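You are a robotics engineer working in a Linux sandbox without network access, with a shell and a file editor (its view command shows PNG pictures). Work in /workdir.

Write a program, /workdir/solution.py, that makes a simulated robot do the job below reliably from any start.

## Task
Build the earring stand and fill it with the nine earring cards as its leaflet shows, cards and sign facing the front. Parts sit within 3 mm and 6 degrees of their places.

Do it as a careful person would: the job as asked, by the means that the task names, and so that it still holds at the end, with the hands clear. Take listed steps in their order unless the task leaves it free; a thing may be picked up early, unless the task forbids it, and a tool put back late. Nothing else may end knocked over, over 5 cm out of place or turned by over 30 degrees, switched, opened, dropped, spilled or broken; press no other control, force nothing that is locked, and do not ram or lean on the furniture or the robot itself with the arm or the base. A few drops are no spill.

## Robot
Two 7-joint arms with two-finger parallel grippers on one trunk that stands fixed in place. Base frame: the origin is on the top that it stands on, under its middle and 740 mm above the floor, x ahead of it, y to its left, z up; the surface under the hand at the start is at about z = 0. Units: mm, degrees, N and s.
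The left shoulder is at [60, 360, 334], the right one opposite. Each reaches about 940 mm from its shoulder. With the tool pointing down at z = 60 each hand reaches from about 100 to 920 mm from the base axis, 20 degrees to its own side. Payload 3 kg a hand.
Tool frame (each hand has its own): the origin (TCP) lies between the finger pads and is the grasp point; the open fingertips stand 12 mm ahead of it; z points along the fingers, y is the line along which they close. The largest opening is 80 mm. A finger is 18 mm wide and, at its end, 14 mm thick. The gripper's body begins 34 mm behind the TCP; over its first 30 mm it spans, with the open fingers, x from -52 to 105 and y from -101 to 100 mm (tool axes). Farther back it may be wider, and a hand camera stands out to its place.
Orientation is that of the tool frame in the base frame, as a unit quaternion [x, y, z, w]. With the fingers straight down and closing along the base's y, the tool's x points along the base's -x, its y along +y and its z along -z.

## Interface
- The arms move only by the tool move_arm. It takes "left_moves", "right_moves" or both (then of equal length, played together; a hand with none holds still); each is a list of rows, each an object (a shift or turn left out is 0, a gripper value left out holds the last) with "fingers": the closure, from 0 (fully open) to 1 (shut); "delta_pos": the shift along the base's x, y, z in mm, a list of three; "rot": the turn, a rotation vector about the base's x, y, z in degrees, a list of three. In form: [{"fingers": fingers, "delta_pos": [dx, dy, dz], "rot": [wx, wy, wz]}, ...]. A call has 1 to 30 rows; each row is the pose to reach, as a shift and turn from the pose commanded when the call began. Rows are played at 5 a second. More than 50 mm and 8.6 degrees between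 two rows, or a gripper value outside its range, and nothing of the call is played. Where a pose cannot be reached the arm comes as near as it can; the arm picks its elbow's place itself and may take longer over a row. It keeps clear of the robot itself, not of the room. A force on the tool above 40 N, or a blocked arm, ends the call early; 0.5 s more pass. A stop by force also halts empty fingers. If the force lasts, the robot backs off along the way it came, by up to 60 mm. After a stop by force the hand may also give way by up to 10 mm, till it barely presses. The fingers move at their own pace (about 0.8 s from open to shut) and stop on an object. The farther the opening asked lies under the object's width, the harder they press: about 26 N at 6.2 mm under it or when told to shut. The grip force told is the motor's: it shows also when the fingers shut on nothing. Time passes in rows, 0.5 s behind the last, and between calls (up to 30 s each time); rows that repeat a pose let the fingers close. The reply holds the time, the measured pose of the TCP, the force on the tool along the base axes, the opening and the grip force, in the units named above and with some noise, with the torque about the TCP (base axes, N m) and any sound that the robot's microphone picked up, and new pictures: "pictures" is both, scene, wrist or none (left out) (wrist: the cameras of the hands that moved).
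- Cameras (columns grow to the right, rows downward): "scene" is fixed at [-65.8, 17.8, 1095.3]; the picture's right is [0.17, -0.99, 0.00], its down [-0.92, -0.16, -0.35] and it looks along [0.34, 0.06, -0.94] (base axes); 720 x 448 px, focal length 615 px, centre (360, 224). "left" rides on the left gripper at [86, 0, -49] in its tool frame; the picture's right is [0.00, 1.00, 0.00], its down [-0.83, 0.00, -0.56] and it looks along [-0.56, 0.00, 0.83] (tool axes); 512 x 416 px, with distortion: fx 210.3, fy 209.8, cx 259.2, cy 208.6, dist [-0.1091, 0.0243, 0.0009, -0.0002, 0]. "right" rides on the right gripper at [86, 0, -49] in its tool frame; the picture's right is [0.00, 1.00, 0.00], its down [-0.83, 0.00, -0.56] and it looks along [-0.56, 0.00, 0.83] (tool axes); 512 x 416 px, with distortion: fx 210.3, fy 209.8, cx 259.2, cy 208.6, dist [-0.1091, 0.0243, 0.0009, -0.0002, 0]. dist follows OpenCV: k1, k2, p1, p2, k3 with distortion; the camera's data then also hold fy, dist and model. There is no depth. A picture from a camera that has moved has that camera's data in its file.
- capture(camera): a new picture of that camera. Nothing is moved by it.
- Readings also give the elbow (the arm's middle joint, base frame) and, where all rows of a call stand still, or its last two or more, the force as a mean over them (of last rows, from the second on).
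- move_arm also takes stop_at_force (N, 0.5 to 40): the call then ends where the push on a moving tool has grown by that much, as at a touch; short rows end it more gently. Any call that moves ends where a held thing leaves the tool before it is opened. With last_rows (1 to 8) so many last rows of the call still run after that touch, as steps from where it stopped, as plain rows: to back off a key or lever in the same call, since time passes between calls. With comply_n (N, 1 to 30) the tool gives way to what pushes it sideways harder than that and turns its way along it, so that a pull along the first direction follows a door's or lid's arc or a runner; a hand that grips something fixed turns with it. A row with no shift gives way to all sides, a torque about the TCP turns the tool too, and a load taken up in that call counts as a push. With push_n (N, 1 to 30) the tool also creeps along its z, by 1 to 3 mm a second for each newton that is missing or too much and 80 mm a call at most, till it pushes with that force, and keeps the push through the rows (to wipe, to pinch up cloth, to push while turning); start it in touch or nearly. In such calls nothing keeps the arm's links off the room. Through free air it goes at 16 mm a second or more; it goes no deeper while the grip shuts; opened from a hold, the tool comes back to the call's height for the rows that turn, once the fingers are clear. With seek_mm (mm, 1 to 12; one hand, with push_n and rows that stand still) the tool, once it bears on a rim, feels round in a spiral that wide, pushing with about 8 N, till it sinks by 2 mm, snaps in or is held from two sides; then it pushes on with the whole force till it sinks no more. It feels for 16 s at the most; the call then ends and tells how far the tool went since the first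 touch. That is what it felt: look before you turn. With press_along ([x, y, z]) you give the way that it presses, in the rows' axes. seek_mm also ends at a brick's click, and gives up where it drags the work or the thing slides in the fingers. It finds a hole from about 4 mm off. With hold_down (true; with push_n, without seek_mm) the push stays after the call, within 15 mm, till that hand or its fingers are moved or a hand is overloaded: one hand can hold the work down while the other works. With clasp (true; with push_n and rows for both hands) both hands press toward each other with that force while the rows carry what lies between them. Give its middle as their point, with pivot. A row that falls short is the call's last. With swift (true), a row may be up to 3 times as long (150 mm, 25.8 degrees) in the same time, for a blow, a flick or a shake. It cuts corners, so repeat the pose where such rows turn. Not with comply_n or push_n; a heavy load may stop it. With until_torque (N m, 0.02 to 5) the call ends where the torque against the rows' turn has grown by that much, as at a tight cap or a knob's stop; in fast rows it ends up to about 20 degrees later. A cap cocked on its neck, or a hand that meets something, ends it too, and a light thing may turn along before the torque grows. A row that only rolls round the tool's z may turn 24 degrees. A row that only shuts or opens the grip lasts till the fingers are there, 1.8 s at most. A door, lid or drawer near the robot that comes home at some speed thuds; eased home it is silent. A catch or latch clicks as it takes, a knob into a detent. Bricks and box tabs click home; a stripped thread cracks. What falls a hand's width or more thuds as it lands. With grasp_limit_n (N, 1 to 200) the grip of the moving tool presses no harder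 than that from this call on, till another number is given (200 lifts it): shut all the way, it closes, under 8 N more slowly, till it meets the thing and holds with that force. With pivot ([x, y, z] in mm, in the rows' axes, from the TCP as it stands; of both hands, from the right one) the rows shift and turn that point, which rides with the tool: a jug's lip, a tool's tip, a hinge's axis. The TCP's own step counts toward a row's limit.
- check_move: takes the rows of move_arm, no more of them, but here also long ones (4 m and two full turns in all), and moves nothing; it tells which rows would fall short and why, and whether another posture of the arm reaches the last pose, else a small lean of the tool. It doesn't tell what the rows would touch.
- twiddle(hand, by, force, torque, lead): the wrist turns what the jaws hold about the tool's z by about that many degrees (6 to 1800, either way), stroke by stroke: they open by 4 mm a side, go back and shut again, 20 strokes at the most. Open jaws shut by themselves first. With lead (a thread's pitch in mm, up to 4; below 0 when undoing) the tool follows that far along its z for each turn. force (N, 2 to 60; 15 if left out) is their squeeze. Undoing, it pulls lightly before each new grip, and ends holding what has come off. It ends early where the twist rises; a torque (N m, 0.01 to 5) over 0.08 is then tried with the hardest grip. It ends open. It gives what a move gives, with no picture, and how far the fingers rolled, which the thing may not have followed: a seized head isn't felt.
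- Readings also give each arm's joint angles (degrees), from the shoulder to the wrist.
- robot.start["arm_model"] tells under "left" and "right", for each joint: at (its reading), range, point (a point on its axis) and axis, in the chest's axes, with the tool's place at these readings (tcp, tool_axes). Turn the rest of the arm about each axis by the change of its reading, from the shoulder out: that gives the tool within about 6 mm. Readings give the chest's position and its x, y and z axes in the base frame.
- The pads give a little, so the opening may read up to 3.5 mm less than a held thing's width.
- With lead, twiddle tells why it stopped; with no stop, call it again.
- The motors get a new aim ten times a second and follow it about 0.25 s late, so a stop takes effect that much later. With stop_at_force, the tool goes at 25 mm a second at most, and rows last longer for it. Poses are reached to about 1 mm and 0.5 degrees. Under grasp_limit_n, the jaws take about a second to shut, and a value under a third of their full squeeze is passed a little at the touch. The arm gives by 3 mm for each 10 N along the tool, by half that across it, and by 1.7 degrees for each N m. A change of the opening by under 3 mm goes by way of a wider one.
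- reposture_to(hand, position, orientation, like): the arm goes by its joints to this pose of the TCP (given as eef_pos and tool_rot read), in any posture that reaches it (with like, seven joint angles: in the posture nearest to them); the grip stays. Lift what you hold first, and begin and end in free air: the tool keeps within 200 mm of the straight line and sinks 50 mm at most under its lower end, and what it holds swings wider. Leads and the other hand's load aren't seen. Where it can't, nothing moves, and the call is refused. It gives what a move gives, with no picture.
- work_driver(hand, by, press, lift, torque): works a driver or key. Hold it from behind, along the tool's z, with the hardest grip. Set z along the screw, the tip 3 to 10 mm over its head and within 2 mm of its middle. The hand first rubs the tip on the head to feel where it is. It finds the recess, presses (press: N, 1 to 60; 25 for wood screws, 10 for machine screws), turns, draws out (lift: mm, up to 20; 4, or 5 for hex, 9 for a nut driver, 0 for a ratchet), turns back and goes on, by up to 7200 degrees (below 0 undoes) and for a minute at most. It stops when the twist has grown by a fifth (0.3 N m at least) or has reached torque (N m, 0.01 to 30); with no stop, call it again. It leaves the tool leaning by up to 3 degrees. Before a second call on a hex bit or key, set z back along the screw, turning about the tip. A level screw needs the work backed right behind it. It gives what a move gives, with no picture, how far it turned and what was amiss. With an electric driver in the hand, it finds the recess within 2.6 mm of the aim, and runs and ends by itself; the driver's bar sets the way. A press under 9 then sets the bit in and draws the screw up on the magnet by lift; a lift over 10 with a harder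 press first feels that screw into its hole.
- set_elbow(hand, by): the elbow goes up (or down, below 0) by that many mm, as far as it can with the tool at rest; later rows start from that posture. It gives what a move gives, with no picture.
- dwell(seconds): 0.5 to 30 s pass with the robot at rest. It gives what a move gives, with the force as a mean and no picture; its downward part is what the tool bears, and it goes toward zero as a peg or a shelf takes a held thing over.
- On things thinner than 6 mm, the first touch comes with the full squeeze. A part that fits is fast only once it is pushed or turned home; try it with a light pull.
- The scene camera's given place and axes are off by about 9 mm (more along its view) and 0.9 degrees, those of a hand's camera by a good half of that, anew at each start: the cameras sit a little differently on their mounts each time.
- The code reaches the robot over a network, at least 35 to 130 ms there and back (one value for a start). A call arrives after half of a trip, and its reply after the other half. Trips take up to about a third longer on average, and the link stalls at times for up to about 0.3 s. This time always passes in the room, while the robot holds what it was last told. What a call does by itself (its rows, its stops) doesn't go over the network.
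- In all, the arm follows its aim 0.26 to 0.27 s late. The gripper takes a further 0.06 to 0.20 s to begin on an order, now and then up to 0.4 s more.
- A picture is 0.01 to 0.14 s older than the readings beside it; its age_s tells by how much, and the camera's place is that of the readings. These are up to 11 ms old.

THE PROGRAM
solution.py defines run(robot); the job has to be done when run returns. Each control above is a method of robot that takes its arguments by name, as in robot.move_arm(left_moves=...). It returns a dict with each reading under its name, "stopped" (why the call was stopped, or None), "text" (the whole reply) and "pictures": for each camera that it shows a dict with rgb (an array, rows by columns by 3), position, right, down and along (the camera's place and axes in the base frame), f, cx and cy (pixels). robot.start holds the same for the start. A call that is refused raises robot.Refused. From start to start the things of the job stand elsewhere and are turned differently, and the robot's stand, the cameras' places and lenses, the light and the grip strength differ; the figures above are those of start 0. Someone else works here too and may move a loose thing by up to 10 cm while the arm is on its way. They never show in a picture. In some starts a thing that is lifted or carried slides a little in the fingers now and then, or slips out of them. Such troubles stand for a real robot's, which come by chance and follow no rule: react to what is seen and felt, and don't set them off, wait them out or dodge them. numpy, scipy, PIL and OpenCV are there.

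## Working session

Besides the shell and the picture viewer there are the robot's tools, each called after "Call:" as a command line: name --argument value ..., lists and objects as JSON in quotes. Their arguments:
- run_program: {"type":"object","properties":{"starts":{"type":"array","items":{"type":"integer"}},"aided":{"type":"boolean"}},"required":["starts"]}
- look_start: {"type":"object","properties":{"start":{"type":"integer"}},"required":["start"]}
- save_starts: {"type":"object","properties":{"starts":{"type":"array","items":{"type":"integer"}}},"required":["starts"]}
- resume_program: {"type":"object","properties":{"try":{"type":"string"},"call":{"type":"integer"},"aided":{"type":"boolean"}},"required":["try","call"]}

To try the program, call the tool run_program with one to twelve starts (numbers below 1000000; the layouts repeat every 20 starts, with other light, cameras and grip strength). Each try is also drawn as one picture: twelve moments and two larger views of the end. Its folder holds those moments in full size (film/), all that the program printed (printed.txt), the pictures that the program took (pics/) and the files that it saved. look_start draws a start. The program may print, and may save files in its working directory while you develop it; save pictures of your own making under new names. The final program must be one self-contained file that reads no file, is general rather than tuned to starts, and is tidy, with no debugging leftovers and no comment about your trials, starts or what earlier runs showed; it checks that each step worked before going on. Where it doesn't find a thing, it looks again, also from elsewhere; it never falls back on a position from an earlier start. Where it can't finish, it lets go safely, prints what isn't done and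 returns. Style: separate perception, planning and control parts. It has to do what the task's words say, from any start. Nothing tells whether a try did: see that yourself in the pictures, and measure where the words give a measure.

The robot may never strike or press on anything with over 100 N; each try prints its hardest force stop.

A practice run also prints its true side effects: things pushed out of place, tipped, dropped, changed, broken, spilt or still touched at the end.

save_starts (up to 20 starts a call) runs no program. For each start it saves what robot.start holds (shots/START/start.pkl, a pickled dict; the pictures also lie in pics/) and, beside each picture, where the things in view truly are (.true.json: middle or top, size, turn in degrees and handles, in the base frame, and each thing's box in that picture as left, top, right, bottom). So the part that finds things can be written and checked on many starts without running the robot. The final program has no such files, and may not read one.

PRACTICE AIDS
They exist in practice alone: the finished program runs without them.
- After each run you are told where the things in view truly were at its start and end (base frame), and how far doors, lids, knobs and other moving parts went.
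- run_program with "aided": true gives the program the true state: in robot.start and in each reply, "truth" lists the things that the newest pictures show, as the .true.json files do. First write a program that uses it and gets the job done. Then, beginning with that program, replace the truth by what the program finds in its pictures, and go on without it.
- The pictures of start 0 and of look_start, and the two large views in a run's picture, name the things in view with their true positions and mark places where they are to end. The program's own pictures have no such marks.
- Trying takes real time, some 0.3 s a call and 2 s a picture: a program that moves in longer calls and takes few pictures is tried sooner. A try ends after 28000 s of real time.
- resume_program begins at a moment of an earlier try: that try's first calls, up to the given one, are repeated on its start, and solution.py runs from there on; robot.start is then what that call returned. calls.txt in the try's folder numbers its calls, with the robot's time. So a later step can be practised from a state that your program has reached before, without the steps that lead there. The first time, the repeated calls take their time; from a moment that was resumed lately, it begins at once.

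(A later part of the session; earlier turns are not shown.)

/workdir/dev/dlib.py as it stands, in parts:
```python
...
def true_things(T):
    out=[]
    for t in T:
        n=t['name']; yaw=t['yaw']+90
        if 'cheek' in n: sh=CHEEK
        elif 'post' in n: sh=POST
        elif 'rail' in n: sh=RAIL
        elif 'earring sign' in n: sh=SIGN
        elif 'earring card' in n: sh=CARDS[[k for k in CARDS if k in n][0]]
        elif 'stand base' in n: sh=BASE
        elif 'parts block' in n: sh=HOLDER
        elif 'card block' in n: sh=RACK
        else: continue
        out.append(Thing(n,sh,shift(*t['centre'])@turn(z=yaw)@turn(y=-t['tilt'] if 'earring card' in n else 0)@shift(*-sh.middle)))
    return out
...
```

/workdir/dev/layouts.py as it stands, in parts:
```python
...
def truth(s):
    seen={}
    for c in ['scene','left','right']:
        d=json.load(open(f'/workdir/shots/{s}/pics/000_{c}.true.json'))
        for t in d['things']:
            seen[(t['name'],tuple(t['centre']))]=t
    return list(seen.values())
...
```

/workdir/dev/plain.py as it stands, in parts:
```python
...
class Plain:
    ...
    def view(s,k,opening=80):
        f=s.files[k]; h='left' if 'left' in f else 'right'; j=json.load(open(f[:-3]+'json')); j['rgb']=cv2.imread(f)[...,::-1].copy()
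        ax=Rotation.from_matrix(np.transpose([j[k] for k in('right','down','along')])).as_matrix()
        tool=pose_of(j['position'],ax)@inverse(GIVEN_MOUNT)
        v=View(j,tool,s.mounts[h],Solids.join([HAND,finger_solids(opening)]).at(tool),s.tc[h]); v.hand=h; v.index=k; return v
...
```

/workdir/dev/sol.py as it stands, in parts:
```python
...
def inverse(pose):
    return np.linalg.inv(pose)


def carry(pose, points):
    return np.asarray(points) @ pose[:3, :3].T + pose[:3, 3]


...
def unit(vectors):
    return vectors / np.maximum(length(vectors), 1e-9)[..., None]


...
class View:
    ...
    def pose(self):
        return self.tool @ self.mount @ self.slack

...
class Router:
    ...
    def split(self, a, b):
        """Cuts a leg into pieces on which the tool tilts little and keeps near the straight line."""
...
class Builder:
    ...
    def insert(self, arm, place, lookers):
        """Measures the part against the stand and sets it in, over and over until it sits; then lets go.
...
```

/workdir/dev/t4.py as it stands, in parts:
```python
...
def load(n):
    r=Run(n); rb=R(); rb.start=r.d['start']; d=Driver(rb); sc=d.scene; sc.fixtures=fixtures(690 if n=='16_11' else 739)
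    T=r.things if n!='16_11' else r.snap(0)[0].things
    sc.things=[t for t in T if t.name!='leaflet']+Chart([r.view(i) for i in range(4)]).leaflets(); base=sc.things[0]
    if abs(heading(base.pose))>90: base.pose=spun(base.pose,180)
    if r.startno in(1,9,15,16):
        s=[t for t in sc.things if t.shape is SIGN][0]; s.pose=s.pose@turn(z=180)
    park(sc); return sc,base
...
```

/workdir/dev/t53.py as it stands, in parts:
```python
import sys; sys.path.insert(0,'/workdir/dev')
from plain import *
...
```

Call:
run_program --starts '[215,216,217,218,219,220,221,222,223,224,225,226]'

```text
start 215: the program ran to its end; ended at 1868 s after 1084 calls; force stops 0; side effects: none; picture: runs/054_start215/film.png
truly, at the start (base frame, mm): stepped cheek middle [212.0, 137.0, 66.0], turned -102.0 degrees; sign post middle [310.0, 116.0, 112.0], turned -102.0 degrees; stepped cheek middle [203.0, 94.0, 66.0], turned -102.0 degrees; sign post middle [301.0, 73.0, 112.0], turned -102.0 degrees; slotted rail middle [351.0, 8.0, 10.0], turned 2.0 degrees; slotted rail middle [546.0, 127.0, 10.0], turned 101.0 degrees; slotted rail middle [384.0, -98.0, 10.0], turned 172.0 degrees; earring sign middle [424.0, 542.0, 18.0], turned 59.0 degrees; pink drop earring card middle [227.0, 599.0, 38.0], turned -82.0 degrees; daisy earring card middle [219.0, 657.0, 38.0], turned -82.0 degrees; pink drop earring card middle [272.0, 605.0, 38.0], turned -82.0 degrees; daisy earring card middle [263.0, 663.0, 38.0], turned -82.0 degrees; yellow hoop earring card middle [236.0, 540.0, 38.0], turned -82.0 degrees; daisy earring card middle [308.0, 670.0, 38.0], turned -82.0 degrees; yellow hoop earring card middle [280.0, 547.0, 38.0], turned -82.0 degrees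; pink drop earring card middle [316.0, 612.0, 38.0], turned -82.0 degrees
truly, at the end (base frame, mm): stepped cheek middle [321.0, 233.0, 66.0], turned -90.0 degrees; sign post middle [400.0, 390.0, 112.0], turned -60.0 degrees; stepped cheek middle [321.0, 427.0, 66.0], turned -90.0 degrees; sign post middle [400.0, 270.0, 112.0], turned -60.0 degrees; slotted rail middle [368.0, 330.0, 123.0], turned -90.0 degrees; slotted rail middle [322.0, 330.0, 89.0], turned -90.0 degrees; slotted rail middle [274.0, 330.0, 55.0], turned -90.0 degrees; earring sign middle [399.0, 331.0, 216.0], turned -90.0 degrees; pink drop earring card middle [270.0, 388.0, 87.0], turned -90.0 degrees; daisy earring card middle [317.0, 389.0, 121.0], turned -90.0 degrees; pink drop earring card middle [270.0, 272.0, 87.0], turned -90.0 degrees; daisy earring card middle [270.0, 331.0, 87.0], turned -90.0 degrees; yellow hoop earring card middle [317.0, 330.0, 121.0], turned -90.0 degrees; daisy earring card middle [317.0, 271.0, 121.0], turned -90.0 degrees; yellow hoop earring card middle [363.0, 389.0, 155.0], turned -90.0 degrees; pink drop earring card middle [363.0, 329.0, 155.0], turned -90.0 degrees
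The stand is built and filled.

start 216: the program ran to its end; ended at 1687 s after 997 calls; force stops 0; side effects: none; picture: runs/054_start216/film.png
truly, at the start (base frame, mm): stepped cheek middle [319.0, -128.0, 66.0], turned -96.0 degrees; sign post middle [418.0, -138.0, 112.0], turned -96.0 degrees; stepped cheek middle [314.0, -172.0, 66.0], turned -96.0 degrees; sign post middle [414.0, -182.0, 112.0], turned -96.0 degrees; slotted rail middle [316.0, -253.0, 10.0], turned -177.0 degrees; slotted rail middle [409.0, -300.0, 10.0], turned -3.0 degrees; slotted rail middle [381.0, -367.0, 10.0], turned -13.0 degrees; earring sign middle [428.0, 306.0, 18.0], turned 104.0 degrees; pink drop earring card middle [250.0, 325.0, 38.0], turned -99.0 degrees; daisy earring card middle [259.0, 383.0, 38.0], turned -99.0 degrees; pink drop earring card middle [294.0, 318.0, 38.0], turned -99.0 degrees; daisy earring card middle [304.0, 376.0, 38.0], turned -99.0 degrees; yellow hoop earring card middle [240.0, 267.0, 38.0], turned -99.0 degrees; daisy earring card middle [348.0, 369.0, 38.0], turned -99.0 degrees; yellow hoop earring card middle [285.0, 260.0, 38.0], turned -99.0 degrees; pink drop earring card middle [339.0, 311.0, 38.0], turned -99.0 degrees
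truly, at the end (base frame, mm): stepped cheek middle [322.0, -67.0, 66.0], turned -90.0 degrees; sign post middle [400.0, 90.0, 112.0], turned -90.0 degrees; stepped cheek middle [322.0, 127.0, 66.0], turned -90.0 degrees; sign post middle [400.0, -30.0, 112.0], turned -90.0 degrees; slotted rail middle [369.0, 30.0, 123.0], turned -90.0 degrees; slotted rail middle [321.0, 30.0, 89.0], turned 90.0 degrees; slotted rail middle [274.0, 30.0, 55.0], turned 90.0 degrees; earring sign middle [401.0, 30.0, 216.0], turned -90.0 degrees; pink drop earring card middle [364.0, 31.0, 155.0], turned -90.0 degrees; daisy earring card middle [317.0, 89.0, 121.0], turned -90.0 degrees; pink drop earring card middle [270.0, 88.0, 87.0], turned -90.0 degrees; daisy earring card middle [317.0, -28.0, 121.0], turned -90.0 degrees; yellow hoop earring card middle [364.0, 90.0, 155.0], turned -90.0 degrees; daisy earring card middle [270.0, 29.0, 87.0], turned -90.0 degrees; yellow hoop earring card middle [364.0, -28.0, 155.0], turned -90.0 degrees; pink drop earring card middle [270.0, -29.0, 87.0], turned -90.0 degrees
The stand is built and filled.

start 217: the program ran to its end; ended at 1892 s after 1129 calls; force stops 0; side effects: none; picture: runs/054_start217/film.png
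truly, at the start (base frame, mm): stepped cheek middle [348.0, -144.0, 66.0], turned -79.0 degrees; sign post middle [446.0, -124.0, 112.0], turned -79.0 degrees; stepped cheek middle [357.0, -187.0, 66.0], turned -79.0 degrees; sign post middle [455.0, -167.0, 112.0], turned -79.0 degrees; slotted rail middle [355.0, -247.0, 10.0], turned 0.0 degrees; slotted rail middle [355.0, -296.0, 10.0], turned 0.0 degrees; slotted rail middle [359.0, -385.0, 10.0], turned -163.0 degrees; earring sign middle [441.0, 305.0, 18.0], turned -90.0 degrees; pink drop earring card middle [237.0, 328.0, 38.0], turned -112.0 degrees; daisy earring card middle [260.0, 383.0, 38.0], turned -112.0 degrees; pink drop earring card middle [279.0, 311.0, 38.0], turned -112.0 degrees; daisy earring card middle [301.0, 366.0, 38.0], turned -112.0 degrees; yellow hoop earring card middle [215.0, 273.0, 38.0], turned -112.0 degrees; daisy earring card middle [343.0, 348.0, 38.0], turned -112.0 degrees; yellow hoop earring card middle [257.0, 256.0, 38.0], turned -112.0 degrees; pink drop earring card middle [321.0, 294.0, 38.0], turned -112.0 degrees
truly, at the end (base frame, mm): stepped cheek middle [322.0, -67.0, 66.0], turned -90.0 degrees; sign post middle [400.0, 90.0, 112.0], turned -60.0 degrees; stepped cheek middle [322.0, 127.0, 66.0], turned -90.0 degrees; sign post middle [400.0, -30.0, 112.0], turned -60.0 degrees; slotted rail middle [321.0, 30.0, 89.0], turned 90.0 degrees; slotted rail middle [274.0, 30.0, 55.0], turned 90.0 degrees; slotted rail middle [368.0, 30.0, 123.0], turned -90.0 degrees; earring sign middle [400.0, 30.0, 216.0], turned -90.0 degrees; pink drop earring card middle [270.0, 89.0, 87.0], turned -90.0 degrees; daisy earring card middle [317.0, 88.0, 121.0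], turned -90.0 degrees; pink drop earring card middle [364.0, 30.0, 155.0], turned -90.0 degrees; daisy earring card middle [270.0, 30.0, 87.0], turned -90.0 degrees; yellow hoop earring card middle [364.0, 89.0, 155.0], turned -90.0 degrees; daisy earring card middle [317.0, -29.0, 121.0], turned -90.0 degrees; yellow hoop earring card middle [364.0, -28.0, 155.0], turned -90.0 degrees; pink drop earring card middle [270.0, -28.0, 87.0], turned -90.0 degrees
top rail: the rail slipped out of the fingers
The stand is built and filled.

start 218: the program ran to its end; ended at 1664 s after 950 calls; force stops 0; side effects: none; picture: runs/054_start218/film.png
truly, at the start (base frame, mm): stepped cheek middle [234.0, -182.0, 66.0], turned -87.0 degrees; sign post middle [334.0, -177.0, 112.0], turned -87.0 degrees; stepped cheek middle [236.0, -226.0, 66.0], turned -87.0 degrees; sign post middle [336.0, -221.0, 112.0], turned -87.0 degrees; slotted rail middle [394.0, -286.0, 10.0], turned -6.0 degrees; slotted rail middle [364.0, -344.0, 10.0], turned 4.0 degrees; slotted rail middle [348.0, -434.0, 10.0], turned -6.0 degrees; earring sign middle [445.0, 191.0, 18.0], turned -95.0 degrees; pink drop earring card middle [197.0, 245.0, 38.0], turned -75.0 degrees; daisy earring card middle [182.0, 302.0, 38.0], turned -75.0 degrees; pink drop earring card middle [240.0, 257.0, 38.0], turned -75.0 degrees; daisy earring card middle [225.0, 314.0, 38.0], turned -75.0 degrees; yellow hoop earring card middle [212.0, 188.0, 38.0], turned -75.0 degrees; daisy earring card middle [268.0, 325.0, 38.0], turned -75.0 degrees; yellow hoop earring card middle [256.0, 200.0, 38.0], turned -75.0 degrees; pink drop earring card middle [284.0, 268.0, 38.0], turned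 -75.0 degrees
truly, at the end (base frame, mm): stepped cheek middle [322.0, -117.0, 66.0], turned -90.0 degrees; sign post middle [400.0, 40.0, 112.0], turned -60.0 degrees; stepped cheek middle [322.0, 77.0, 66.0], turned -90.0 degrees; sign post middle [400.0, -80.0, 112.0], turned -90.0 degrees; slotted rail middle [368.0, -20.0, 123.0], turned 90.0 degrees; slotted rail middle [274.0, -20.0, 55.0], turned 90.0 degrees; slotted rail middle [322.0, -20.0, 89.0], turned 90.0 degrees; earring sign middle [400.0, -21.0, 216.0], turned -90.0 degrees; pink drop earring card middle [364.0, -19.0, 155.0], turned -90.0 degrees; daisy earring card middle [270.0, -20.0, 87.0], turned -90.0 degrees; pink drop earring card middle [270.0, 39.0, 87.0], turned -90.0 degrees; daisy earring card middle [317.0, -80.0, 121.0], turned -90.0 degrees; yellow hoop earring card middle [364.0, 40.0, 155.0], turned -90.0 degrees; daisy earring card middle [317.0, 39.0, 121.0], turned -90.0 degrees; yellow hoop earring card middle [317.0, -20.0, 121.0], turned -90.0 degrees; pink drop earring card middle [270.0, -79.0, 87.0], turned -90.0 degrees
The stand is built and filled.

start 219: the program ran to its end; ended at 1681 s after 986 calls; force stops 0; side effects: none; picture: runs/054_start219/film.png
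truly, at the start (base frame, mm): stepped cheek middle [365.0, -232.0, 66.0], turned -98.0 degrees; sign post middle [464.0, -246.0, 112.0], turned -98.0 degrees; stepped cheek middle [359.0, -276.0, 66.0], turned -98.0 degrees; sign post middle [458.0, -290.0, 112.0], turned -98.0 degrees; slotted rail middle [358.0, -348.0, 10.0], turned 5.0 degrees; slotted rail middle [191.0, -474.0, 10.0], turned -177.0 degrees; slotted rail middle [535.0, -400.0, 10.0], turned 1.0 degrees; earring sign middle [382.0, 246.0, 18.0], turned -96.0 degrees; pink drop earring card middle [182.0, 211.0, 38.0], turned -121.0 degrees; daisy earring card middle [212.0, 261.0, 38.0], turned -121.0 degrees; pink drop earring card middle [221.0, 187.0, 38.0], turned -121.0 degrees; daisy earring card middle [251.0, 238.0, 38.0], turned -121.0 degrees; yellow hoop earring card middle [152.0, 160.0, 38.0], turned -121.0 degrees; daisy earring card middle [290.0, 215.0, 38.0], turned -121.0 degrees; yellow hoop earring card middle [190.0, 137.0, 38.0], turned -121.0 degrees; pink drop earring card middle [259.0, 164.0, 38.0], turned -121.0 degrees
truly, at the end (base frame, mm): stepped cheek middle [322.0, 27.0, 66.0], turned -90.0 degrees; sign post middle [400.0, -10.0, 112.0], turned -90.0 degrees; stepped cheek middle [322.0, -167.0, 66.0], turned -90.0 degrees; sign post middle [400.0, -130.0, 112.0], turned -90.0 degrees; slotted rail middle [368.0, -70.0, 123.0], turned 90.0 degrees; slotted rail middle [274.0, -69.0, 55.0], turned -90.0 degrees; slotted rail middle [321.0, -70.0, 89.0], turned 90.0 degrees; earring sign middle [400.0, -70.0, 216.0], turned -90.0 degrees; pink drop earring card middle [364.0, -70.0, 155.0], turned -90.0 degrees; daisy earring card middle [317.0, -128.0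, 121.0], turned -90.0 degrees; pink drop earring card middle [270.0, -128.0, 87.0], turned -90.0 degrees; daisy earring card middle [317.0, -11.0, 121.0], turned -90.0 degrees; yellow hoop earring card middle [364.0, -10.0, 155.0], turned -90.0 degrees; daisy earring card middle [270.0, -70.0, 87.0], turned -90.0 degrees; yellow hoop earring card middle [317.0, -69.0, 121.0], turned -90.0 degrees; pink drop earring card middle [270.0, -11.0, 87.0], turned -90.0 degrees
The stand is built and filled.

start 220: the program ran to its end; ended at 1754 s after 1047 calls; force stops 0; side effects: none; picture: runs/054_start220/film.png
truly, at the start (base frame, mm): stepped cheek middle [282.0, -97.0, 66.0], turned -85.0 degrees; sign post middle [381.0, -88.0, 112.0], turned -85.0 degrees; stepped cheek middle [285.0, -141.0, 66.0], turned -85.0 degrees; sign post middle [385.0, -132.0, 112.0], turned -85.0 degrees; slotted rail middle [346.0, -209.0, 10.0], turned -1.0 degrees; slotted rail middle [391.0, -254.0, 10.0], turned 2.0 degrees; slotted rail middle [287.0, -339.0, 10.0], turned 11.0 degrees; earring sign middle [428.0, 361.0, 18.0], turned -107.0 degrees; pink drop earring card middle [235.0, 308.0, 38.0], turned -87.0 degrees; daisy earring card middle [231.0, 367.0, 38.0], turned -87.0 degrees; pink drop earring card middle [280.0, 311.0, 38.0], turned -87.0 degrees; daisy earring card middle [276.0, 370.0, 38.0], turned -87.0 degrees; yellow hoop earring card middle [238.0, 249.0, 38.0], turned -87.0 degrees; daisy earring card middle [321.0, 372.0, 38.0], turned -87.0 degrees; yellow hoop earring card middle [283.0, 252.0, 38.0], turned -87.0 degrees; pink drop earring card middle [324.0, 313.0, 38.0], turned -87.0 degrees
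truly, at the end (base frame, mm): stepped cheek middle [322.0, -17.0, 66.0], turned -90.0 degrees; sign post middle [400.0, 20.0, 112.0], turned -90.0 degrees; stepped cheek middle [322.0, 177.0, 66.0], turned -90.0 degrees; sign post middle [400.0, 140.0, 112.0], turned -59.0 degrees; slotted rail middle [369.0, 80.0, 123.0], turned 90.0 degrees; slotted rail middle [322.0, 79.0, 89.0], turned 90.0 degrees; slotted rail middle [274.0, 80.0, 55.0], turned -90.0 degrees; earring sign middle [400.0, 81.0, 216.0], turned -90.0 degrees; pink drop earring card middle [364.0, 80.0, 155.0], turned -90.0 degrees; daisy earring card middle [317.0, 139.0, 121.0], turned -90.0 degrees; pink drop earring card middle [270.0, 139.0, 87.0], turned -90.0 degrees; daisy earring card middle [317.0, 20.0, 121.0], turned -90.0 degrees; yellow hoop earring card middle [364.0, 139.0, 155.0], turned -90.0 degrees; daisy earring card middle [270.0, 80.0, 87.0], turned -90.0 degrees; yellow hoop earring card middle [364.0, 21.0, 155.0], turned -90.0 degrees; pink drop earring card middle [270.0, 21.0, 87.0], turned -90.0 degrees
right cheek: the cheek slipped out of the fingers
The stand is built and filled.

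start 221: the program ran to its end; ended at 1658 s after 1020 calls; force stops 0; side effects: none; picture: runs/054_start221/film.png
truly, at the start (base frame, mm): stepped cheek middle [324.0, -238.0, 66.0], turned -100.0 degrees; sign post middle [422.0, -255.0, 112.0], turned -100.0 degrees; stepped cheek middle [316.0, -281.0, 66.0], turned -100.0 degrees; sign post middle [415.0, -298.0, 112.0], turned -100.0 degrees; slotted rail middle [381.0, -353.0, 10.0], turned 2.0 degrees; slotted rail middle [375.0, -408.0, 10.0], turned -9.0 degrees; slotted rail middle [319.0, -500.0, 10.0], turned -6.0 degrees; earring sign middle [420.0, 164.0, 18.0], turned 113.0 degrees; pink drop earring card middle [220.0, 181.0, 38.0], turned -92.0 degrees; daisy earring card middle [222.0, 240.0, 38.0], turned -92.0 degrees; pink drop earring card middle [265.0, 179.0, 38.0], turned -92.0 degrees; daisy earring card middle [267.0, 238.0, 38.0], turned -92.0 degrees; yellow hoop earring card middle [218.0, 122.0, 38.0], turned -92.0 degrees; daisy earring card middle [312.0, 237.0, 38.0], turned -92.0 degrees; yellow hoop earring card middle [263.0, 121.0, 38.0], turned -92.0 degrees; pink drop earring card middle [310.0, 178.0, 38.0], turned -92.0 degrees
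truly, at the end (base frame, mm): stepped cheek middle [322.0, -167.0, 66.0], turned -90.0 degrees; sign post middle [400.0, -130.0, 112.0], turned -90.0 degrees; stepped cheek middle [322.0, 27.0, 66.0], turned -90.0 degrees; sign post middle [400.0, -10.0, 112.0], turned -59.0 degrees; slotted rail middle [368.0, -70.0, 123.0], turned 90.0 degrees; slotted rail middle [274.0, -70.0, 55.0], turned 90.0 degrees; slotted rail middle [322.0, -70.0, 89.0], turned 90.0 degrees; earring sign middle [399.0, -70.0, 216.0], turned -90.0 degrees; pink drop earring card middle [270.0, -11.0, 87.0], turned -90.0 degrees; daisy earring card middle [317.0, -11.0, 121.0], turned -90.0 degrees; pink drop earring card middle [270.0, -129.0, 87.0], turned -90.0 degrees; daisy earring card middle [270.0, -70.0, 87.0], turned -90.0 degrees; yellow hoop earring card middle [317.0, -70.0, 121.0], turned -90.0 degrees; daisy earring card middle [317.0, -129.0, 121.0], turned -90.0 degrees; yellow hoop earring card middle [364.0, -11.0, 155.0], turned -90.0 degrees; pink drop earring card middle [364.0, -70.0, 155.0], turned -90.0 degrees
bottom rail: the rail slipped out of the fingers
The stand is built and filled.

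start 222: the program ran to its end; ended at 1898 s after 1156 calls; force stops 0; side effects: none; picture: runs/054_start222/film.png
truly, at the start (base frame, mm): stepped cheek middle [219.0, 249.0, 66.0], turned -86.0 degrees; sign post middle [319.0, 256.0, 112.0], turned -86.0 degrees; stepped cheek middle [222.0, 206.0, 66.0], turned -86.0 degrees; sign post middle [322.0, 212.0, 112.0], turned -86.0 degrees; slotted rail middle [370.0, 156.0, 10.0], turned 0.0 degrees; slotted rail middle [607.0, 181.0, 10.0], turned -20.0 degrees; slotted rail middle [317.0, 16.0, 10.0], turned -13.0 degrees; earring sign middle [381.0, 717.0, 18.0], turned -98.0 degrees; pink drop earring card middle [180.0, 690.0, 38.0], turned -76.0 degrees; daisy earring card middle [166.0, 747.0, 38.0], turned -76.0 degrees; pink drop earring card middle [223.0, 700.0, 38.0], turned -76.0 degrees; daisy earring card middle [209.0, 758.0, 38.0], turned -76.0 degrees; yellow hoop earring card middle [194.0, 632.0, 38.0], turned -76.0 degrees; daisy earring card middle [253.0, 769.0, 38.0], turned -76.0 degrees; yellow hoop earring card middle [237.0, 643.0, 38.0], turned -76.0 degrees; pink drop earring card middle [267.0, 711.0, 38.0], turned -76.0 degrees
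truly, at the end (base frame, mm): stepped cheek middle [322.0, 333.0, 66.0], turned -90.0 degrees; sign post middle [400.0, 370.0, 112.0], turned -60.0 degrees; stepped cheek middle [322.0, 527.0, 66.0], turned -90.0 degrees; sign post middle [400.0, 490.0, 112.0], turned -30.0 degrees; slotted rail middle [369.0, 430.0, 123.0], turned 90.0 degrees; slotted rail middle [322.0, 430.0, 89.0], turned 90.0 degrees; slotted rail middle [274.0, 429.0, 55.0], turned -90.0 degrees; earring sign middle [401.0, 429.0, 216.0], turned -90.0 degrees; pink drop earring card middle [270.0, 371.0, 87.0], turned -90.0 degrees; daisy earring card middle [317.0, 488.0, 121.0], turned -90.0 degrees; pink drop earring card middle [364.0, 431.0, 155.0], turned -90.0 degrees; daisy earring card middle [317.0, 371.0, 121.0], turned -90.0 degrees; yellow hoop earring card middle [364.0, 372.0, 155.0], turned -90.0 degrees; daisy earring card middle [270.0, 430.0, 87.0], turned -90.0 degrees; yellow hoop earring card middle [317.0, 430.0, 121.0], turned -90.0 degrees; pink drop earring card middle [270.0, 488.0, 87.0], turned -90.0 degrees
top rail: the fingers met something over the rail
The stand is built and filled.

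start 223: the program ran to its end; ended at 1622 s after 933 calls; force stops 0; side effects: none; picture: runs/054_start223/film.png
truly, at the start (base frame, mm): stepped cheek middle [325.0, -94.0, 66.0], turned -86.0 degrees; sign post middle [425.0, -88.0, 112.0], turned -86.0 degrees; stepped cheek middle [328.0, -138.0, 66.0], turned -86.0 degrees; sign post middle [428.0, -132.0, 112.0], turned -86.0 degrees; slotted rail middle [242.0, -202.0, 10.0], turned 4.0 degrees; slotted rail middle [316.0, -250.0, 10.0], turned 0.0 degrees; slotted rail middle [312.0, -334.0, 10.0], turned -17.0 degrees; earring sign middle [448.0, 297.0, 18.0], turned -102.0 degrees; pink drop earring card middle [251.0, 337.0, 38.0], turned -102.0 degrees; daisy earring card middle [263.0, 395.0, 38.0], turned -102.0 degrees; pink drop earring card middle [295.0, 328.0, 38.0], turned -102.0 degrees; daisy earring card middle [307.0, 385.0, 38.0], turned -102.0 degrees; yellow hoop earring card middle [239.0, 279.0, 38.0], turned -102.0 degrees; daisy earring card middle [351.0, 376.0, 38.0], turned -102.0 degrees; yellow hoop earring card middle [283.0, 270.0, 38.0], turned -102.0 degrees; pink drop earring card middle [339.0, 319.0, 38.0], turned -102.0 degrees
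truly, at the end (base frame, mm): stepped cheek middle [322.0, 177.0, 66.0], turned -90.0 degrees; sign post middle [400.0, 140.0, 112.0], turned -60.0 degrees; stepped cheek middle [322.0, -17.0, 66.0], turned -90.0 degrees; sign post middle [400.0, 20.0, 112.0], turned -59.0 degrees; slotted rail middle [369.0, 80.0, 123.0], turned 90.0 degrees; slotted rail middle [275.0, 80.0, 55.0], turned 90.0 degrees; slotted rail middle [321.0, 80.0, 89.0], turned 90.0 degrees; earring sign middle [401.0, 81.0, 216.0], turned -90.0 degrees; pink drop earring card middle [270.0, 138.0, 87.0], turned -90.0 degrees; daisy earring card middle [317.0, 139.0, 121.0], turned -90.0 degrees; pink drop earring card middle [364.0, 80.0, 155.0], turned -90.0 degrees; daisy earring card middle [317.0, 22.0, 121.0], turned -90.0 degrees; yellow hoop earring card middle [364.0, 139.0, 155.0], turned -90.0 degrees; daisy earring card middle [270.0, 79.0, 87.0], turned -90.0 degrees; yellow hoop earring card middle [364.0, 22.0, 155.0], turned -90.0 degrees; pink drop earring card middle [270.0, 21.0, 87.0], turned -90.0 degrees
The stand is built and filled.

start 224: the program ran to its end; ended at 1812 s after 1098 calls; force stops 0; side effects: none; picture: runs/054_start224/film.png
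truly, at the start (base frame, mm): stepped cheek middle [361.0, -244.0, 66.0], turned -96.0 degrees; sign post middle [460.0, -254.0, 112.0], turned -96.0 degrees; stepped cheek middle [356.0, -288.0, 66.0], turned -96.0 degrees; sign post middle [456.0, -298.0, 112.0], turned -96.0 degrees; slotted rail middle [363.0, -353.0, 10.0], turned 4.0 degrees; slotted rail middle [355.0, -396.0, 10.0], turned 0.0 degrees; slotted rail middle [269.0, -477.0, 10.0], turned 9.0 degrees; earring sign middle [418.0, 157.0, 18.0], turned -83.0 degrees; pink drop earring card middle [181.0, 209.0, 38.0], turned -113.0 degrees; daisy earring card middle [204.0, 264.0, 38.0], turned -113.0 degrees; pink drop earring card middle [222.0, 192.0, 38.0], turned -113.0 degrees; daisy earring card middle [245.0, 246.0, 38.0], turned -113.0 degrees; yellow hoop earring card middle [158.0, 155.0, 38.0], turned -113.0 degrees; daisy earring card middle [287.0, 228.0, 38.0], turned -113.0 degrees; yellow hoop earring card middle [199.0, 138.0, 38.0], turned -113.0 degrees; pink drop earring card middle [264.0, 174.0, 38.0], turned -113.0 degrees
truly, at the end (base frame, mm): stepped cheek middle [322.0, -167.0, 66.0], turned -90.0 degrees; sign post middle [400.0, -10.0, 112.0], turned -120.0 degrees; stepped cheek middle [322.0, 27.0, 66.0], turned -90.0 degrees; sign post middle [400.0, -130.0, 112.0], turned -90.0 degrees; slotted rail middle [322.0, -70.0, 89.0], turned 90.0 degrees; slotted rail middle [275.0, -69.0, 55.0], turned 90.0 degrees; slotted rail middle [369.0, -70.0, 123.0], turned 90.0 degrees; earring sign middle [400.0, -70.0, 216.0], turned -90.0 degrees; pink drop earring card middle [365.0, -70.0, 155.0], turned -90.0 degrees; daisy earring card middle [318.0, -10.0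, 121.0], turned -90.0 degrees; pink drop earring card middle [270.0, -10.0, 87.0], turned -90.0 degrees; daisy earring card middle [318.0, -128.0, 121.0], turned -90.0 degrees; yellow hoop earring card middle [365.0, -10.0, 155.0], turned -90.0 degrees; daisy earring card middle [270.0, -69.0, 87.0], turned -90.0 degrees; yellow hoop earring card middle [318.0, -69.0, 121.0], turned -90.0 degrees; pink drop earring card middle [270.0, -128.0, 87.0], turned -90.0 degrees
The stand is built and filled.

start 225: the program ran to its end; ended at 1548 s after 940 calls; force stops 0; side effects: none; picture: runs/054_start225/film.png
truly, at the start (base frame, mm): stepped cheek middle [322.0, -245.0, 66.0], turned -92.0 degrees; sign post middle [422.0, -247.0, 112.0], turned -92.0 degrees; stepped cheek middle [321.0, -289.0, 66.0], turned -92.0 degrees; sign post middle [421.0, -291.0, 112.0], turned -92.0 degrees; slotted rail middle [382.0, -356.0, 10.0], turned -2.0 degrees; slotted rail middle [351.0, -403.0, 10.0], turned 1.0 degrees; slotted rail middle [393.0, -481.0, 10.0], turned 17.0 degrees; earring sign middle [407.0, 199.0, 18.0], turned -103.0 degrees; pink drop earring card middle [192.0, 205.0, 38.0], turned -87.0 degrees; daisy earring card middle [190.0, 264.0, 38.0], turned -87.0 degrees; pink drop earring card middle [237.0, 207.0, 38.0], turned -87.0 degrees; daisy earring card middle [235.0, 266.0, 38.0], turned -87.0 degrees; yellow hoop earring card middle [195.0, 146.0, 38.0], turned -87.0 degrees; daisy earring card middle [280.0, 268.0, 38.0], turned -87.0 degrees; yellow hoop earring card middle [240.0, 148.0, 38.0], turned -87.0 degrees; pink drop earring card middle [282.0, 209.0, 38.0], turned -87.0 degrees
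truly, at the end (base frame, mm): stepped cheek middle [322.0, -167.0, 66.0], turned -90.0 degrees; sign post middle [400.0, -10.0, 112.0], turned -120.0 degrees; stepped cheek middle [322.0, 27.0, 66.0], turned -90.0 degrees; sign post middle [400.0, -130.0, 112.0], turned -91.0 degrees; slotted rail middle [368.0, -70.0, 123.0], turned -90.0 degrees; slotted rail middle [321.0, -70.0, 89.0], turned 90.0 degrees; slotted rail middle [274.0, -70.0, 55.0], turned 90.0 degrees; earring sign middle [401.0, -70.0, 216.0], turned -90.0 degrees; pink drop earring card middle [364.0, -70.0, 155.0], turned -90.0 degrees; daisy earring card middle [317.0, -129.0, 121.0], turned -90.0 degrees; pink drop earring card middle [270.0, -10.0, 87.0], turned -90.0 degrees; daisy earring card middle [317.0, -11.0, 121.0], turned -90.0 degrees; yellow hoop earring card middle [317.0, -70.0, 121.0], turned -90.0 degrees; daisy earring card middle [270.0, -69.0, 87.0], turned -90.0 degrees; yellow hoop earring card middle [364.0, -129.0, 155.0], turned -90.0 degrees; pink drop earring card middle [270.0, -128.0, 87.0], turned -90.0 degrees
The stand is built and filled.

start 226: the program ran to its end; ended at 1620 s after 984 calls; force stops 0; side effects: none; picture: runs/054_start226/film.png
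truly, at the start (base frame, mm): stepped cheek middle [299.0, -186.0, 66.0], turned -59.0 degrees; sign post middle [385.0, -135.0, 112.0], turned -59.0 degrees; stepped cheek middle [322.0, -224.0, 66.0], turned -59.0 degrees; sign post middle [407.0, -173.0, 112.0], turned -59.0 degrees; slotted rail middle [338.0, -410.0, 10.0], turned 179.0 degrees; slotted rail middle [494.0, -202.0, 10.0], turned 103.0 degrees; slotted rail middle [267.0, -341.0, 10.0], turned -9.0 degrees; earring sign middle [456.0, 217.0, 18.0], turned -91.0 degrees; pink drop earring card middle [298.0, 301.0, 38.0], turned -86.0 degrees; daisy earring card middle [294.0, 360.0, 38.0], turned -86.0 degrees; pink drop earring card middle [343.0, 304.0, 38.0], turned -86.0 degrees; daisy earring card middle [339.0, 363.0, 38.0], turned -86.0 degrees; yellow hoop earring card middle [302.0, 242.0, 38.0], turned -86.0 degrees; daisy earring card middle [384.0, 366.0, 38.0], turned -86.0 degrees; yellow hoop earring card middle [347.0, 245.0, 38.0], turned -86.0 degrees; pink drop earring card middle [388.0, 307.0, 38.0], turned -86.0 degrees
truly, at the end (base frame, mm): stepped cheek middle [322.0, -67.0, 66.0], turned -90.0 degrees; sign post middle [400.0, -30.0, 112.0], turned -60.0 degrees; stepped cheek middle [322.0, 127.0, 66.0], turned -90.0 degrees; sign post middle [400.0, 90.0, 112.0], turned -60.0 degrees; slotted rail middle [369.0, 29.0, 123.0], turned -90.0 degrees; slotted rail middle [321.0, 29.0, 89.0], turned -90.0 degrees; slotted rail middle [274.0, 30.0, 55.0], turned 90.0 degrees; earring sign middle [399.0, 29.0, 216.0], turned -90.0 degrees; pink drop earring card middle [270.0, -28.0, 87.0], turned -90.0 degrees; daisy earring card middle [317.0, 88.0, 121.0],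 turned -90.0 degrees; pink drop earring card middle [364.0, 30.0, 155.0], turned -90.0 degrees; daisy earring card middle [317.0, -29.0, 121.0], turned -90.0 degrees; yellow hoop earring card middle [364.0, 89.0, 155.0], turned -90.0 degrees; daisy earring card middle [270.0, 31.0, 87.0], turned -90.0 degrees; yellow hoop earring card middle [317.0, 30.0, 121.0], turned -90.0 degrees; pink drop earring card middle [270.0, 90.0, 87.0], turned -90.0 degrees
The stand is built and filled.
```

```bash
cd /workdir; ls runs/054_start215/film; ls runs/054_start215/pics | tail -6; python3 -c "
import cv2,glob
for f in sorted(glob.glob('runs/054_start215/film/*'))[-3:]: print(f, cv2.imread(f).shape if f.endswith('png') else '')
"; cat dev/plain.py
```

```text
00_0s.png
01_48s.png
02_99s.png
03_174s.png
04_267s.png
05_414s.png
06_619s.png
07_790s.png
08_974s.png
09_1278s.png
10_1579s.png
11_1868s.png
965_left.json
965_left.png
967_right.json
967_right.png
992_left.json
992_left.png
runs/054_start215/film/09_1278s.png (400, 640, 3)
runs/054_start215/film/10_1579s.png (400, 640, 3)
runs/054_start215/film/11_1868s.png (400, 640, 3)
# views of a run that has no log, rebuilt from its pictures
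from dlib import *
class Plain:
    def __init__(s,n):
        s.dir='/workdir/runs/%03d_start%d'%tuple(map(int,n.split('_'))); s.mounts={h:GIVEN_MOUNT.copy() for h in HANDS}
        s.files={int(os.path.basename(f).split('_')[0]):f for f in glob.glob(s.dir+'/pics/*.png') if '/000_' not in f}; s.ids=sorted(s.files)
        s.tc={h:table_colour_in(dict(rgb=cv2.imread(s.dir+f'/pics/000_{h}.png')[...,::-1])) for h in HANDS}
    def view(s,k,opening=80):
        f=s.files[k]; h='left' if 'left' in f else 'right'; j=json.load(open(f[:-3]+'json')); j['rgb']=cv2.imread(f)[...,::-1].copy()
        ax=Rotation.from_matrix(np.transpose([j[k] for k in('right','down','along')])).as_matrix()
        tool=pose_of(j['position'],ax)@inverse(GIVEN_MOUNT)
        v=View(j,tool,s.mounts[h],Solids.join([HAND,finger_solids(opening)]).at(tool),s.tc[h]); v.hand=h; v.index=k; return v
    def calibrate(s,x,y):
        base=Thing('base',BASE,shift(x,y)); V=[s.view(k) for k in s.ids[:16]]
        for _ in range(3): calibrate(base,V,list(s.mounts.values()))
        return base
```

```bash
cd /workdir; cat > dev/ends.py <<'E'
import sys; sys.path.insert(0,'/workdir/dev')
from plain import *
n=sys.argv[1]; tiles=[]
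for s in sys.argv[2:]:
    p=Plain(f'{n}_{s}'); b=next(t for t in truth(int(s)%20) if 'stand base' in t['name'])['centre']
    v=p.view(p.ids[-1]); j=v.picture
    c=np.array([b[0],b[1],125.]); eye=v.pose[:3,3]; f=unit(c-eye); r=unit(np.cross(f,Z)); d=np.cross(f,r)
    u,w=np.meshgrid(np.linspace(-150,150,400),np.linspace(-140,140,374))
    P=(c+u[...,None]*r+w[...,None]*d).reshape(-1,3); L=carry(inverse(v.pose),P)
    K=np.array([[j['f'],0,j['cx']],[0,j['fy'],j['cy']],[0,0,1]])
    px=cv2.projectPoints(L,np.zeros(3),np.zeros(3),K,np.array(j['dist'],float))[0].reshape(374,400,2).astype('f4')
    im=cv2.remap(j['rgb'][...,::-1],px[...,0],px[...,1],cv2.INTER_CUBIC)
    im=np.clip(im*(200/np.percentile(im,97)),0,255).astype('u1'); cv2.putText(im,s,(4,20),0,.7,(0,255,255),2); tiles.append(im)
while len(tiles)%4: tiles.append(0*tiles[0])
cv2.imwrite(f'/workdir/view/ends_{n}.png',np.vstack([np.hstack(tiles[i:i+4]) for i in range(0,len(tiles),4)]))
E
dev/py dev/ends.py 54 215 216 217 218 219 220 221 222 223 224 225 226
```

```text
Traceback (most recent call last):
  File "/workdir/dev/ends.py", line 5, in <module>
    p=Plain(f'{n}_{s}'); b=next(t for t in truth(int(s)%20) if 'stand base' in t['name'])['centre']
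                           ~~~~^^^^^^^^^^^^^^^^^^^^^^^^^^^^^^^^^^^^^^^^^^^^^^^^^^^^^^^^^^
StopIteration
```

View /workdir/view/ends_54.png

```text
The path /workdir/view/ends_54.png does not exist. Please provide a valid path.
```

```bash
cd /workdir; sed -i "s/for s in sys.argv\[2:\]:/for s,y in (a.split(':') for a in sys.argv[2:]):/; s/; b=next.*/; b=(280 if int(s)%20==11 else 330,float(y))/" dev/ends.py; dev/py dev/ends.py 54 215:330 216:30 217:30 218:-20 219:-70 220:80 221:-70 222:430 223:80 224:-70 225:-70 226:30 && echo ok
```

```text
ok
```

View /workdir/view/ends_54.png

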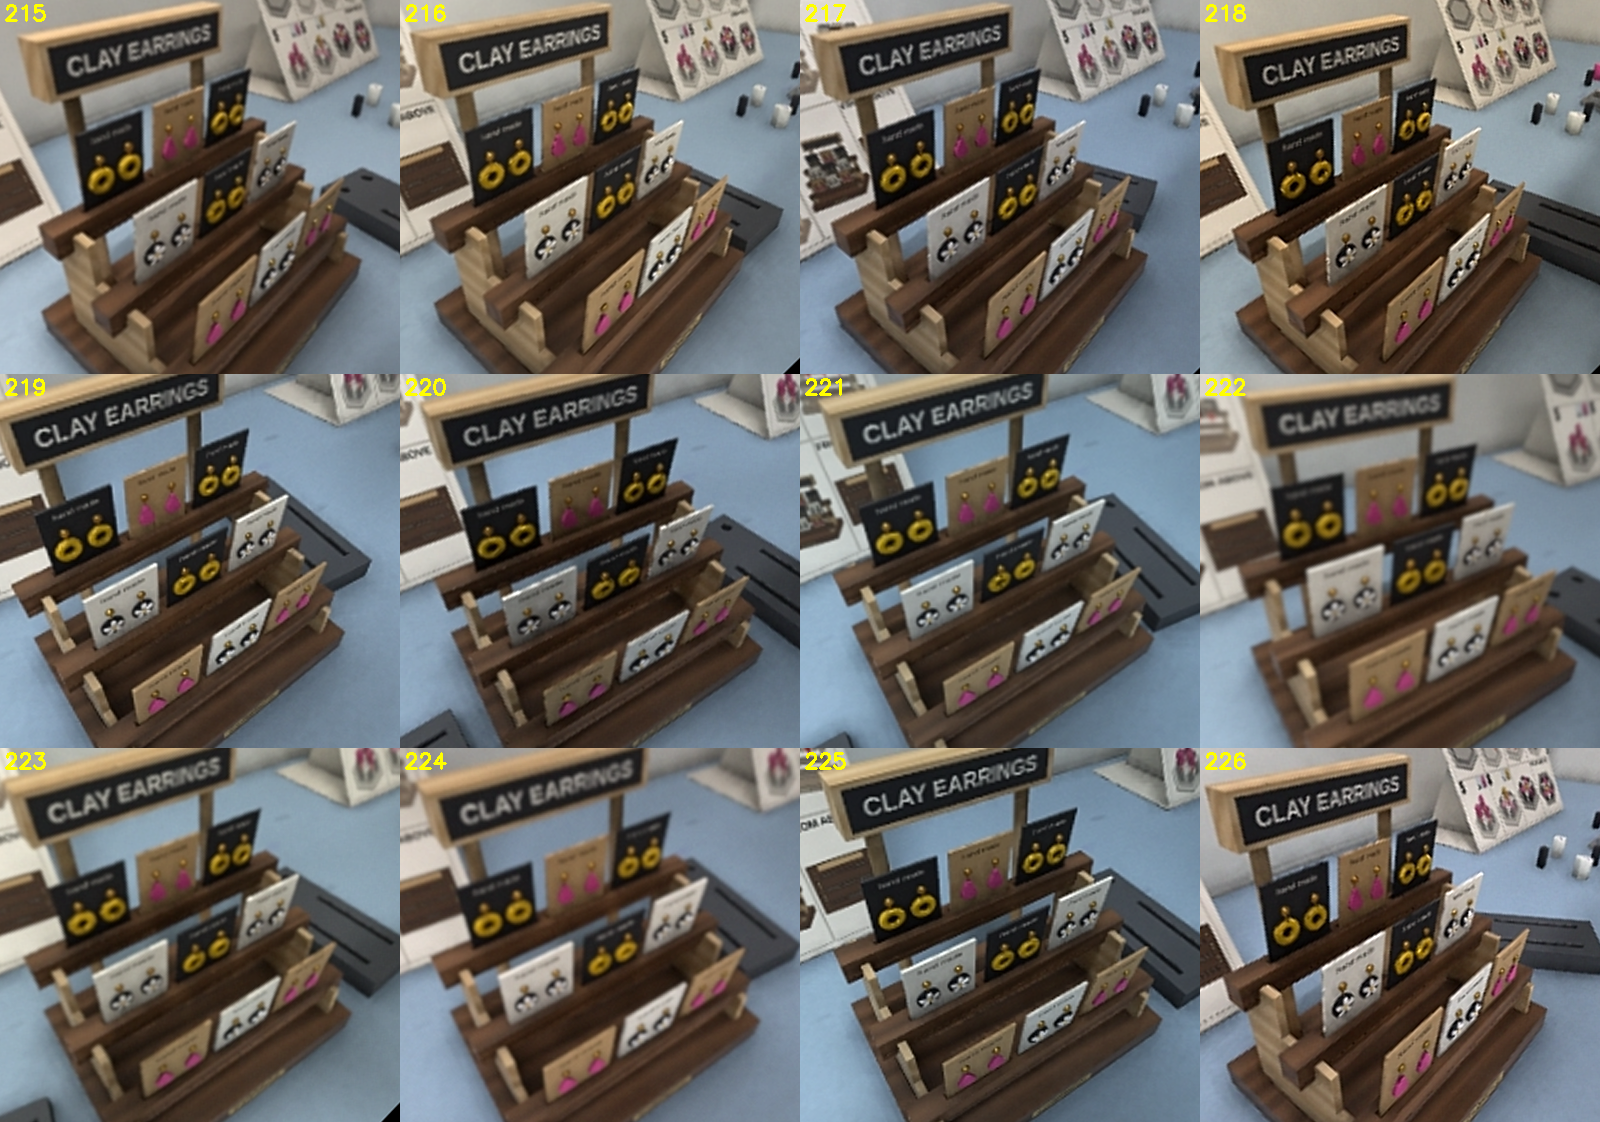

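```bash
cd /workdir; grep -l "met something over the rail" runs/0[45]*/printed.txt; ls runs/054_start222/pics/*.png | xargs -n1 basename | sed 's/.png//' | sort -n | awk -F_ '$1>150 && $1<480' | tr '\n' ' '; echo; sed -n '250,400p' runs/054_start222/calls.txt | awk '{printf "%s:%s ", $1, substr($4,1,3)}'
```

```text
runs/040_start81/printed.txt
runs/045_start103/printed.txt
runs/047_start153/printed.txt
runs/054_start222/printed.txt
160_right 163_left 178_left 180_right 211_left 213_right 221_left 223_right 236_right 270_right 273_left 294_left 296_right 318_left 320_right 327_left 329_right 347_right 362_right 364_left 372_right 374_left 384_right 398_right 400_left 408_right 410_left 419_right 429_right 432_right 438_left 441_left 444_left 451_right 457_left 462_left 468_right 473_right 479_left 
250:rep 251:rep 252:rep 253:rep 254:mov 255:cap 256:dwe 257:cap 258:mov 259:mov 260:mov 261:mov 262:mov 263:mov 264:rep 265:rep 266:rep 267:rep 268:rep 269:rep 270:mov 271:rep 272:rep 273:rep 274:rep 275:rep 276:dwe 277:cap 278:mov 279:cap 280:mov 281:mov 282:mov 283:mov 284:mov 285:mov 286:cap 287:dwe 288:cap 289:rep 290:rep 291:rep 292:rep 293:rep 294:rep 295:rep 296:rep 297:mov 298:rep 299:rep 300:rep 301:rep 302:rep 303:rep 304:mov 305:cap 306:mov 307:mov 308:mov 309:mov 310:mov 311:rep 312:rep 313:rep 314:mov 315:rep 316:rep 317:rep 318:dwe 319:cap 320:dwe 321:cap 322:mov 323:mov 324:mov 325:mov 326:mov 327:mov 328:cap 329:dwe 330:cap 331:rep 332:rep 333:rep 334:mov 335:rep 336:rep 337:rep 338:mov 339:cap 340:mov 341:mov 342:mov 343:mov 344:mov 345:rep 346:rep 347:mov 348:rep 349:rep 350:rep 351:rep 352:dwe 353:cap 354:dwe 355:cap 356:mov 357:mov 358:mov 359:mov 360:mov 361:mov 362:cap 363:dwe 364:cap 365:rep 366:rep 367:rep 368:rep 369:mov 370:rep 371:rep 372:mov 373:cap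 374:mov 375:mov 376:mov 377:mov 378:rep 379:rep 380:rep 381:mov 382:cap 383:rep 384:dwe 385:cap 386:rep 387:rep 388:rep 389:rep 390:dwe 391:cap 392:rep 393:dwe 394:cap 395:rep 396:dwe 397:cap 398:rep 399:rep 400:rep 
```

```bash
cd /workdir; ls runs/054_start222/pics/*.png | wc -l; grep -c capture runs/054_start222/calls.txt; dev/py - <<'E'
import sys; sys.path.insert(0,'dev')
from plain import *
p=Plain('54_222')
caps=[int(l.split()[0]) for l in open(p.dir+'/calls.txt') if 'capture' in l]
for k,c in zip(p.ids,caps):
    if 270<c<470:
        j=json.load(open(p.files[k][:-3]+'json')); print(k,c,p.files[k].split('_')[-1][:1],np.round(j['position']),np.round(j['along'],2))
E
```

```text
145
142
318 277 l [421. 332. 198.] [-0.83 -0.   -0.56]
320 279 r [299.  91. 192.] [ 0.32  0.81 -0.48]
327 286 l [422. 333. 197.] [-0.83 -0.   -0.56]
329 288 r [299.  91. 192.] [ 0.32  0.81 -0.48]
347 305 r [440. -11. 126.] [-0.55  0.13 -0.83]
362 319 r [276. 305. 144.] [-0.    0.56 -0.83]
364 321 l [215. 625. 196.] [ 0.42 -0.85 -0.32]
372 328 r [275. 305. 144.] [ 0.    0.56 -0.83]
374 330 l [215. 625. 196.] [ 0.42 -0.85 -0.32]
384 339 r [663. 161. 138.] [-0.41  0.15 -0.9 ]
398 353 r [321. 488. 190.] [ 0.   -0.44 -0.9 ]
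400 355 l [158. 582. 185.] [ 0.82 -0.56 -0.12]
408 362 r [321. 488. 190.] [ 0.   -0.44 -0.9 ]
410 364 l [158. 582. 185.] [ 0.82 -0.56 -0.12]
419 373 r [486. 154. 101.] [-0.77  0.01 -0.64]
429 382 r [ 408. -554.  436.] [ 0.26 -0.   -0.97]
432 385 r [ 408. -163.  435.] [ 0.25 -0.   -0.97]
438 391 l [405. 554. 446.] [ 0.26  0.   -0.97]
441 394 l [405. 164. 446.] [ 0.26  0.   -0.97]
444 397 l [344. 150. 254.] [ 0.34  0.   -0.94]
451 403 r [266.  42. 188.] [ 0.53  0.62 -0.58]
457 409 l [335. 309. 199.] [ 0.31 -0.72 -0.62]
462 414 l [513. 162. 209.] [-0.77  0.   -0.64]
468 420 r [410. 137. 208.] [ 0.34  0.   -0.94]
473 424 r [342.  36. 161.] [ 0.53  0.62 -0.58]
479 430 l [381. 222. 194.] [ 0.29 -0.62 -0.73]
485 436 l [361. 133. 149.] [ 0.32 -0.   -0.95]
497 447 l [323.  45. 586.] [ 0.56  0.   -0.83]
499 449 r [ 466. -164.  556.] [-0.25  0.96  0.12]
510 460 l [368. 361. 235.] [ 0.    0.31 -0.95]
512 462 r [219. 225. 295.] [ 0.68  0.65 -0.33]
```

```bash
cd /workdir; python3 -c "
import cv2,numpy as np
d='runs/054_start222/pics/'
ims=[cv2.imread(d+n+'.png') for n in ('419_right','444_left','462_left','485_left')]
cv2.imwrite('view/a.png',cv2.resize(np.vstack([np.hstack(ims[:2]),np.hstack(ims[2:])]),None,fx=1.3,fy=1.3))"
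```

```text
(no output)
```

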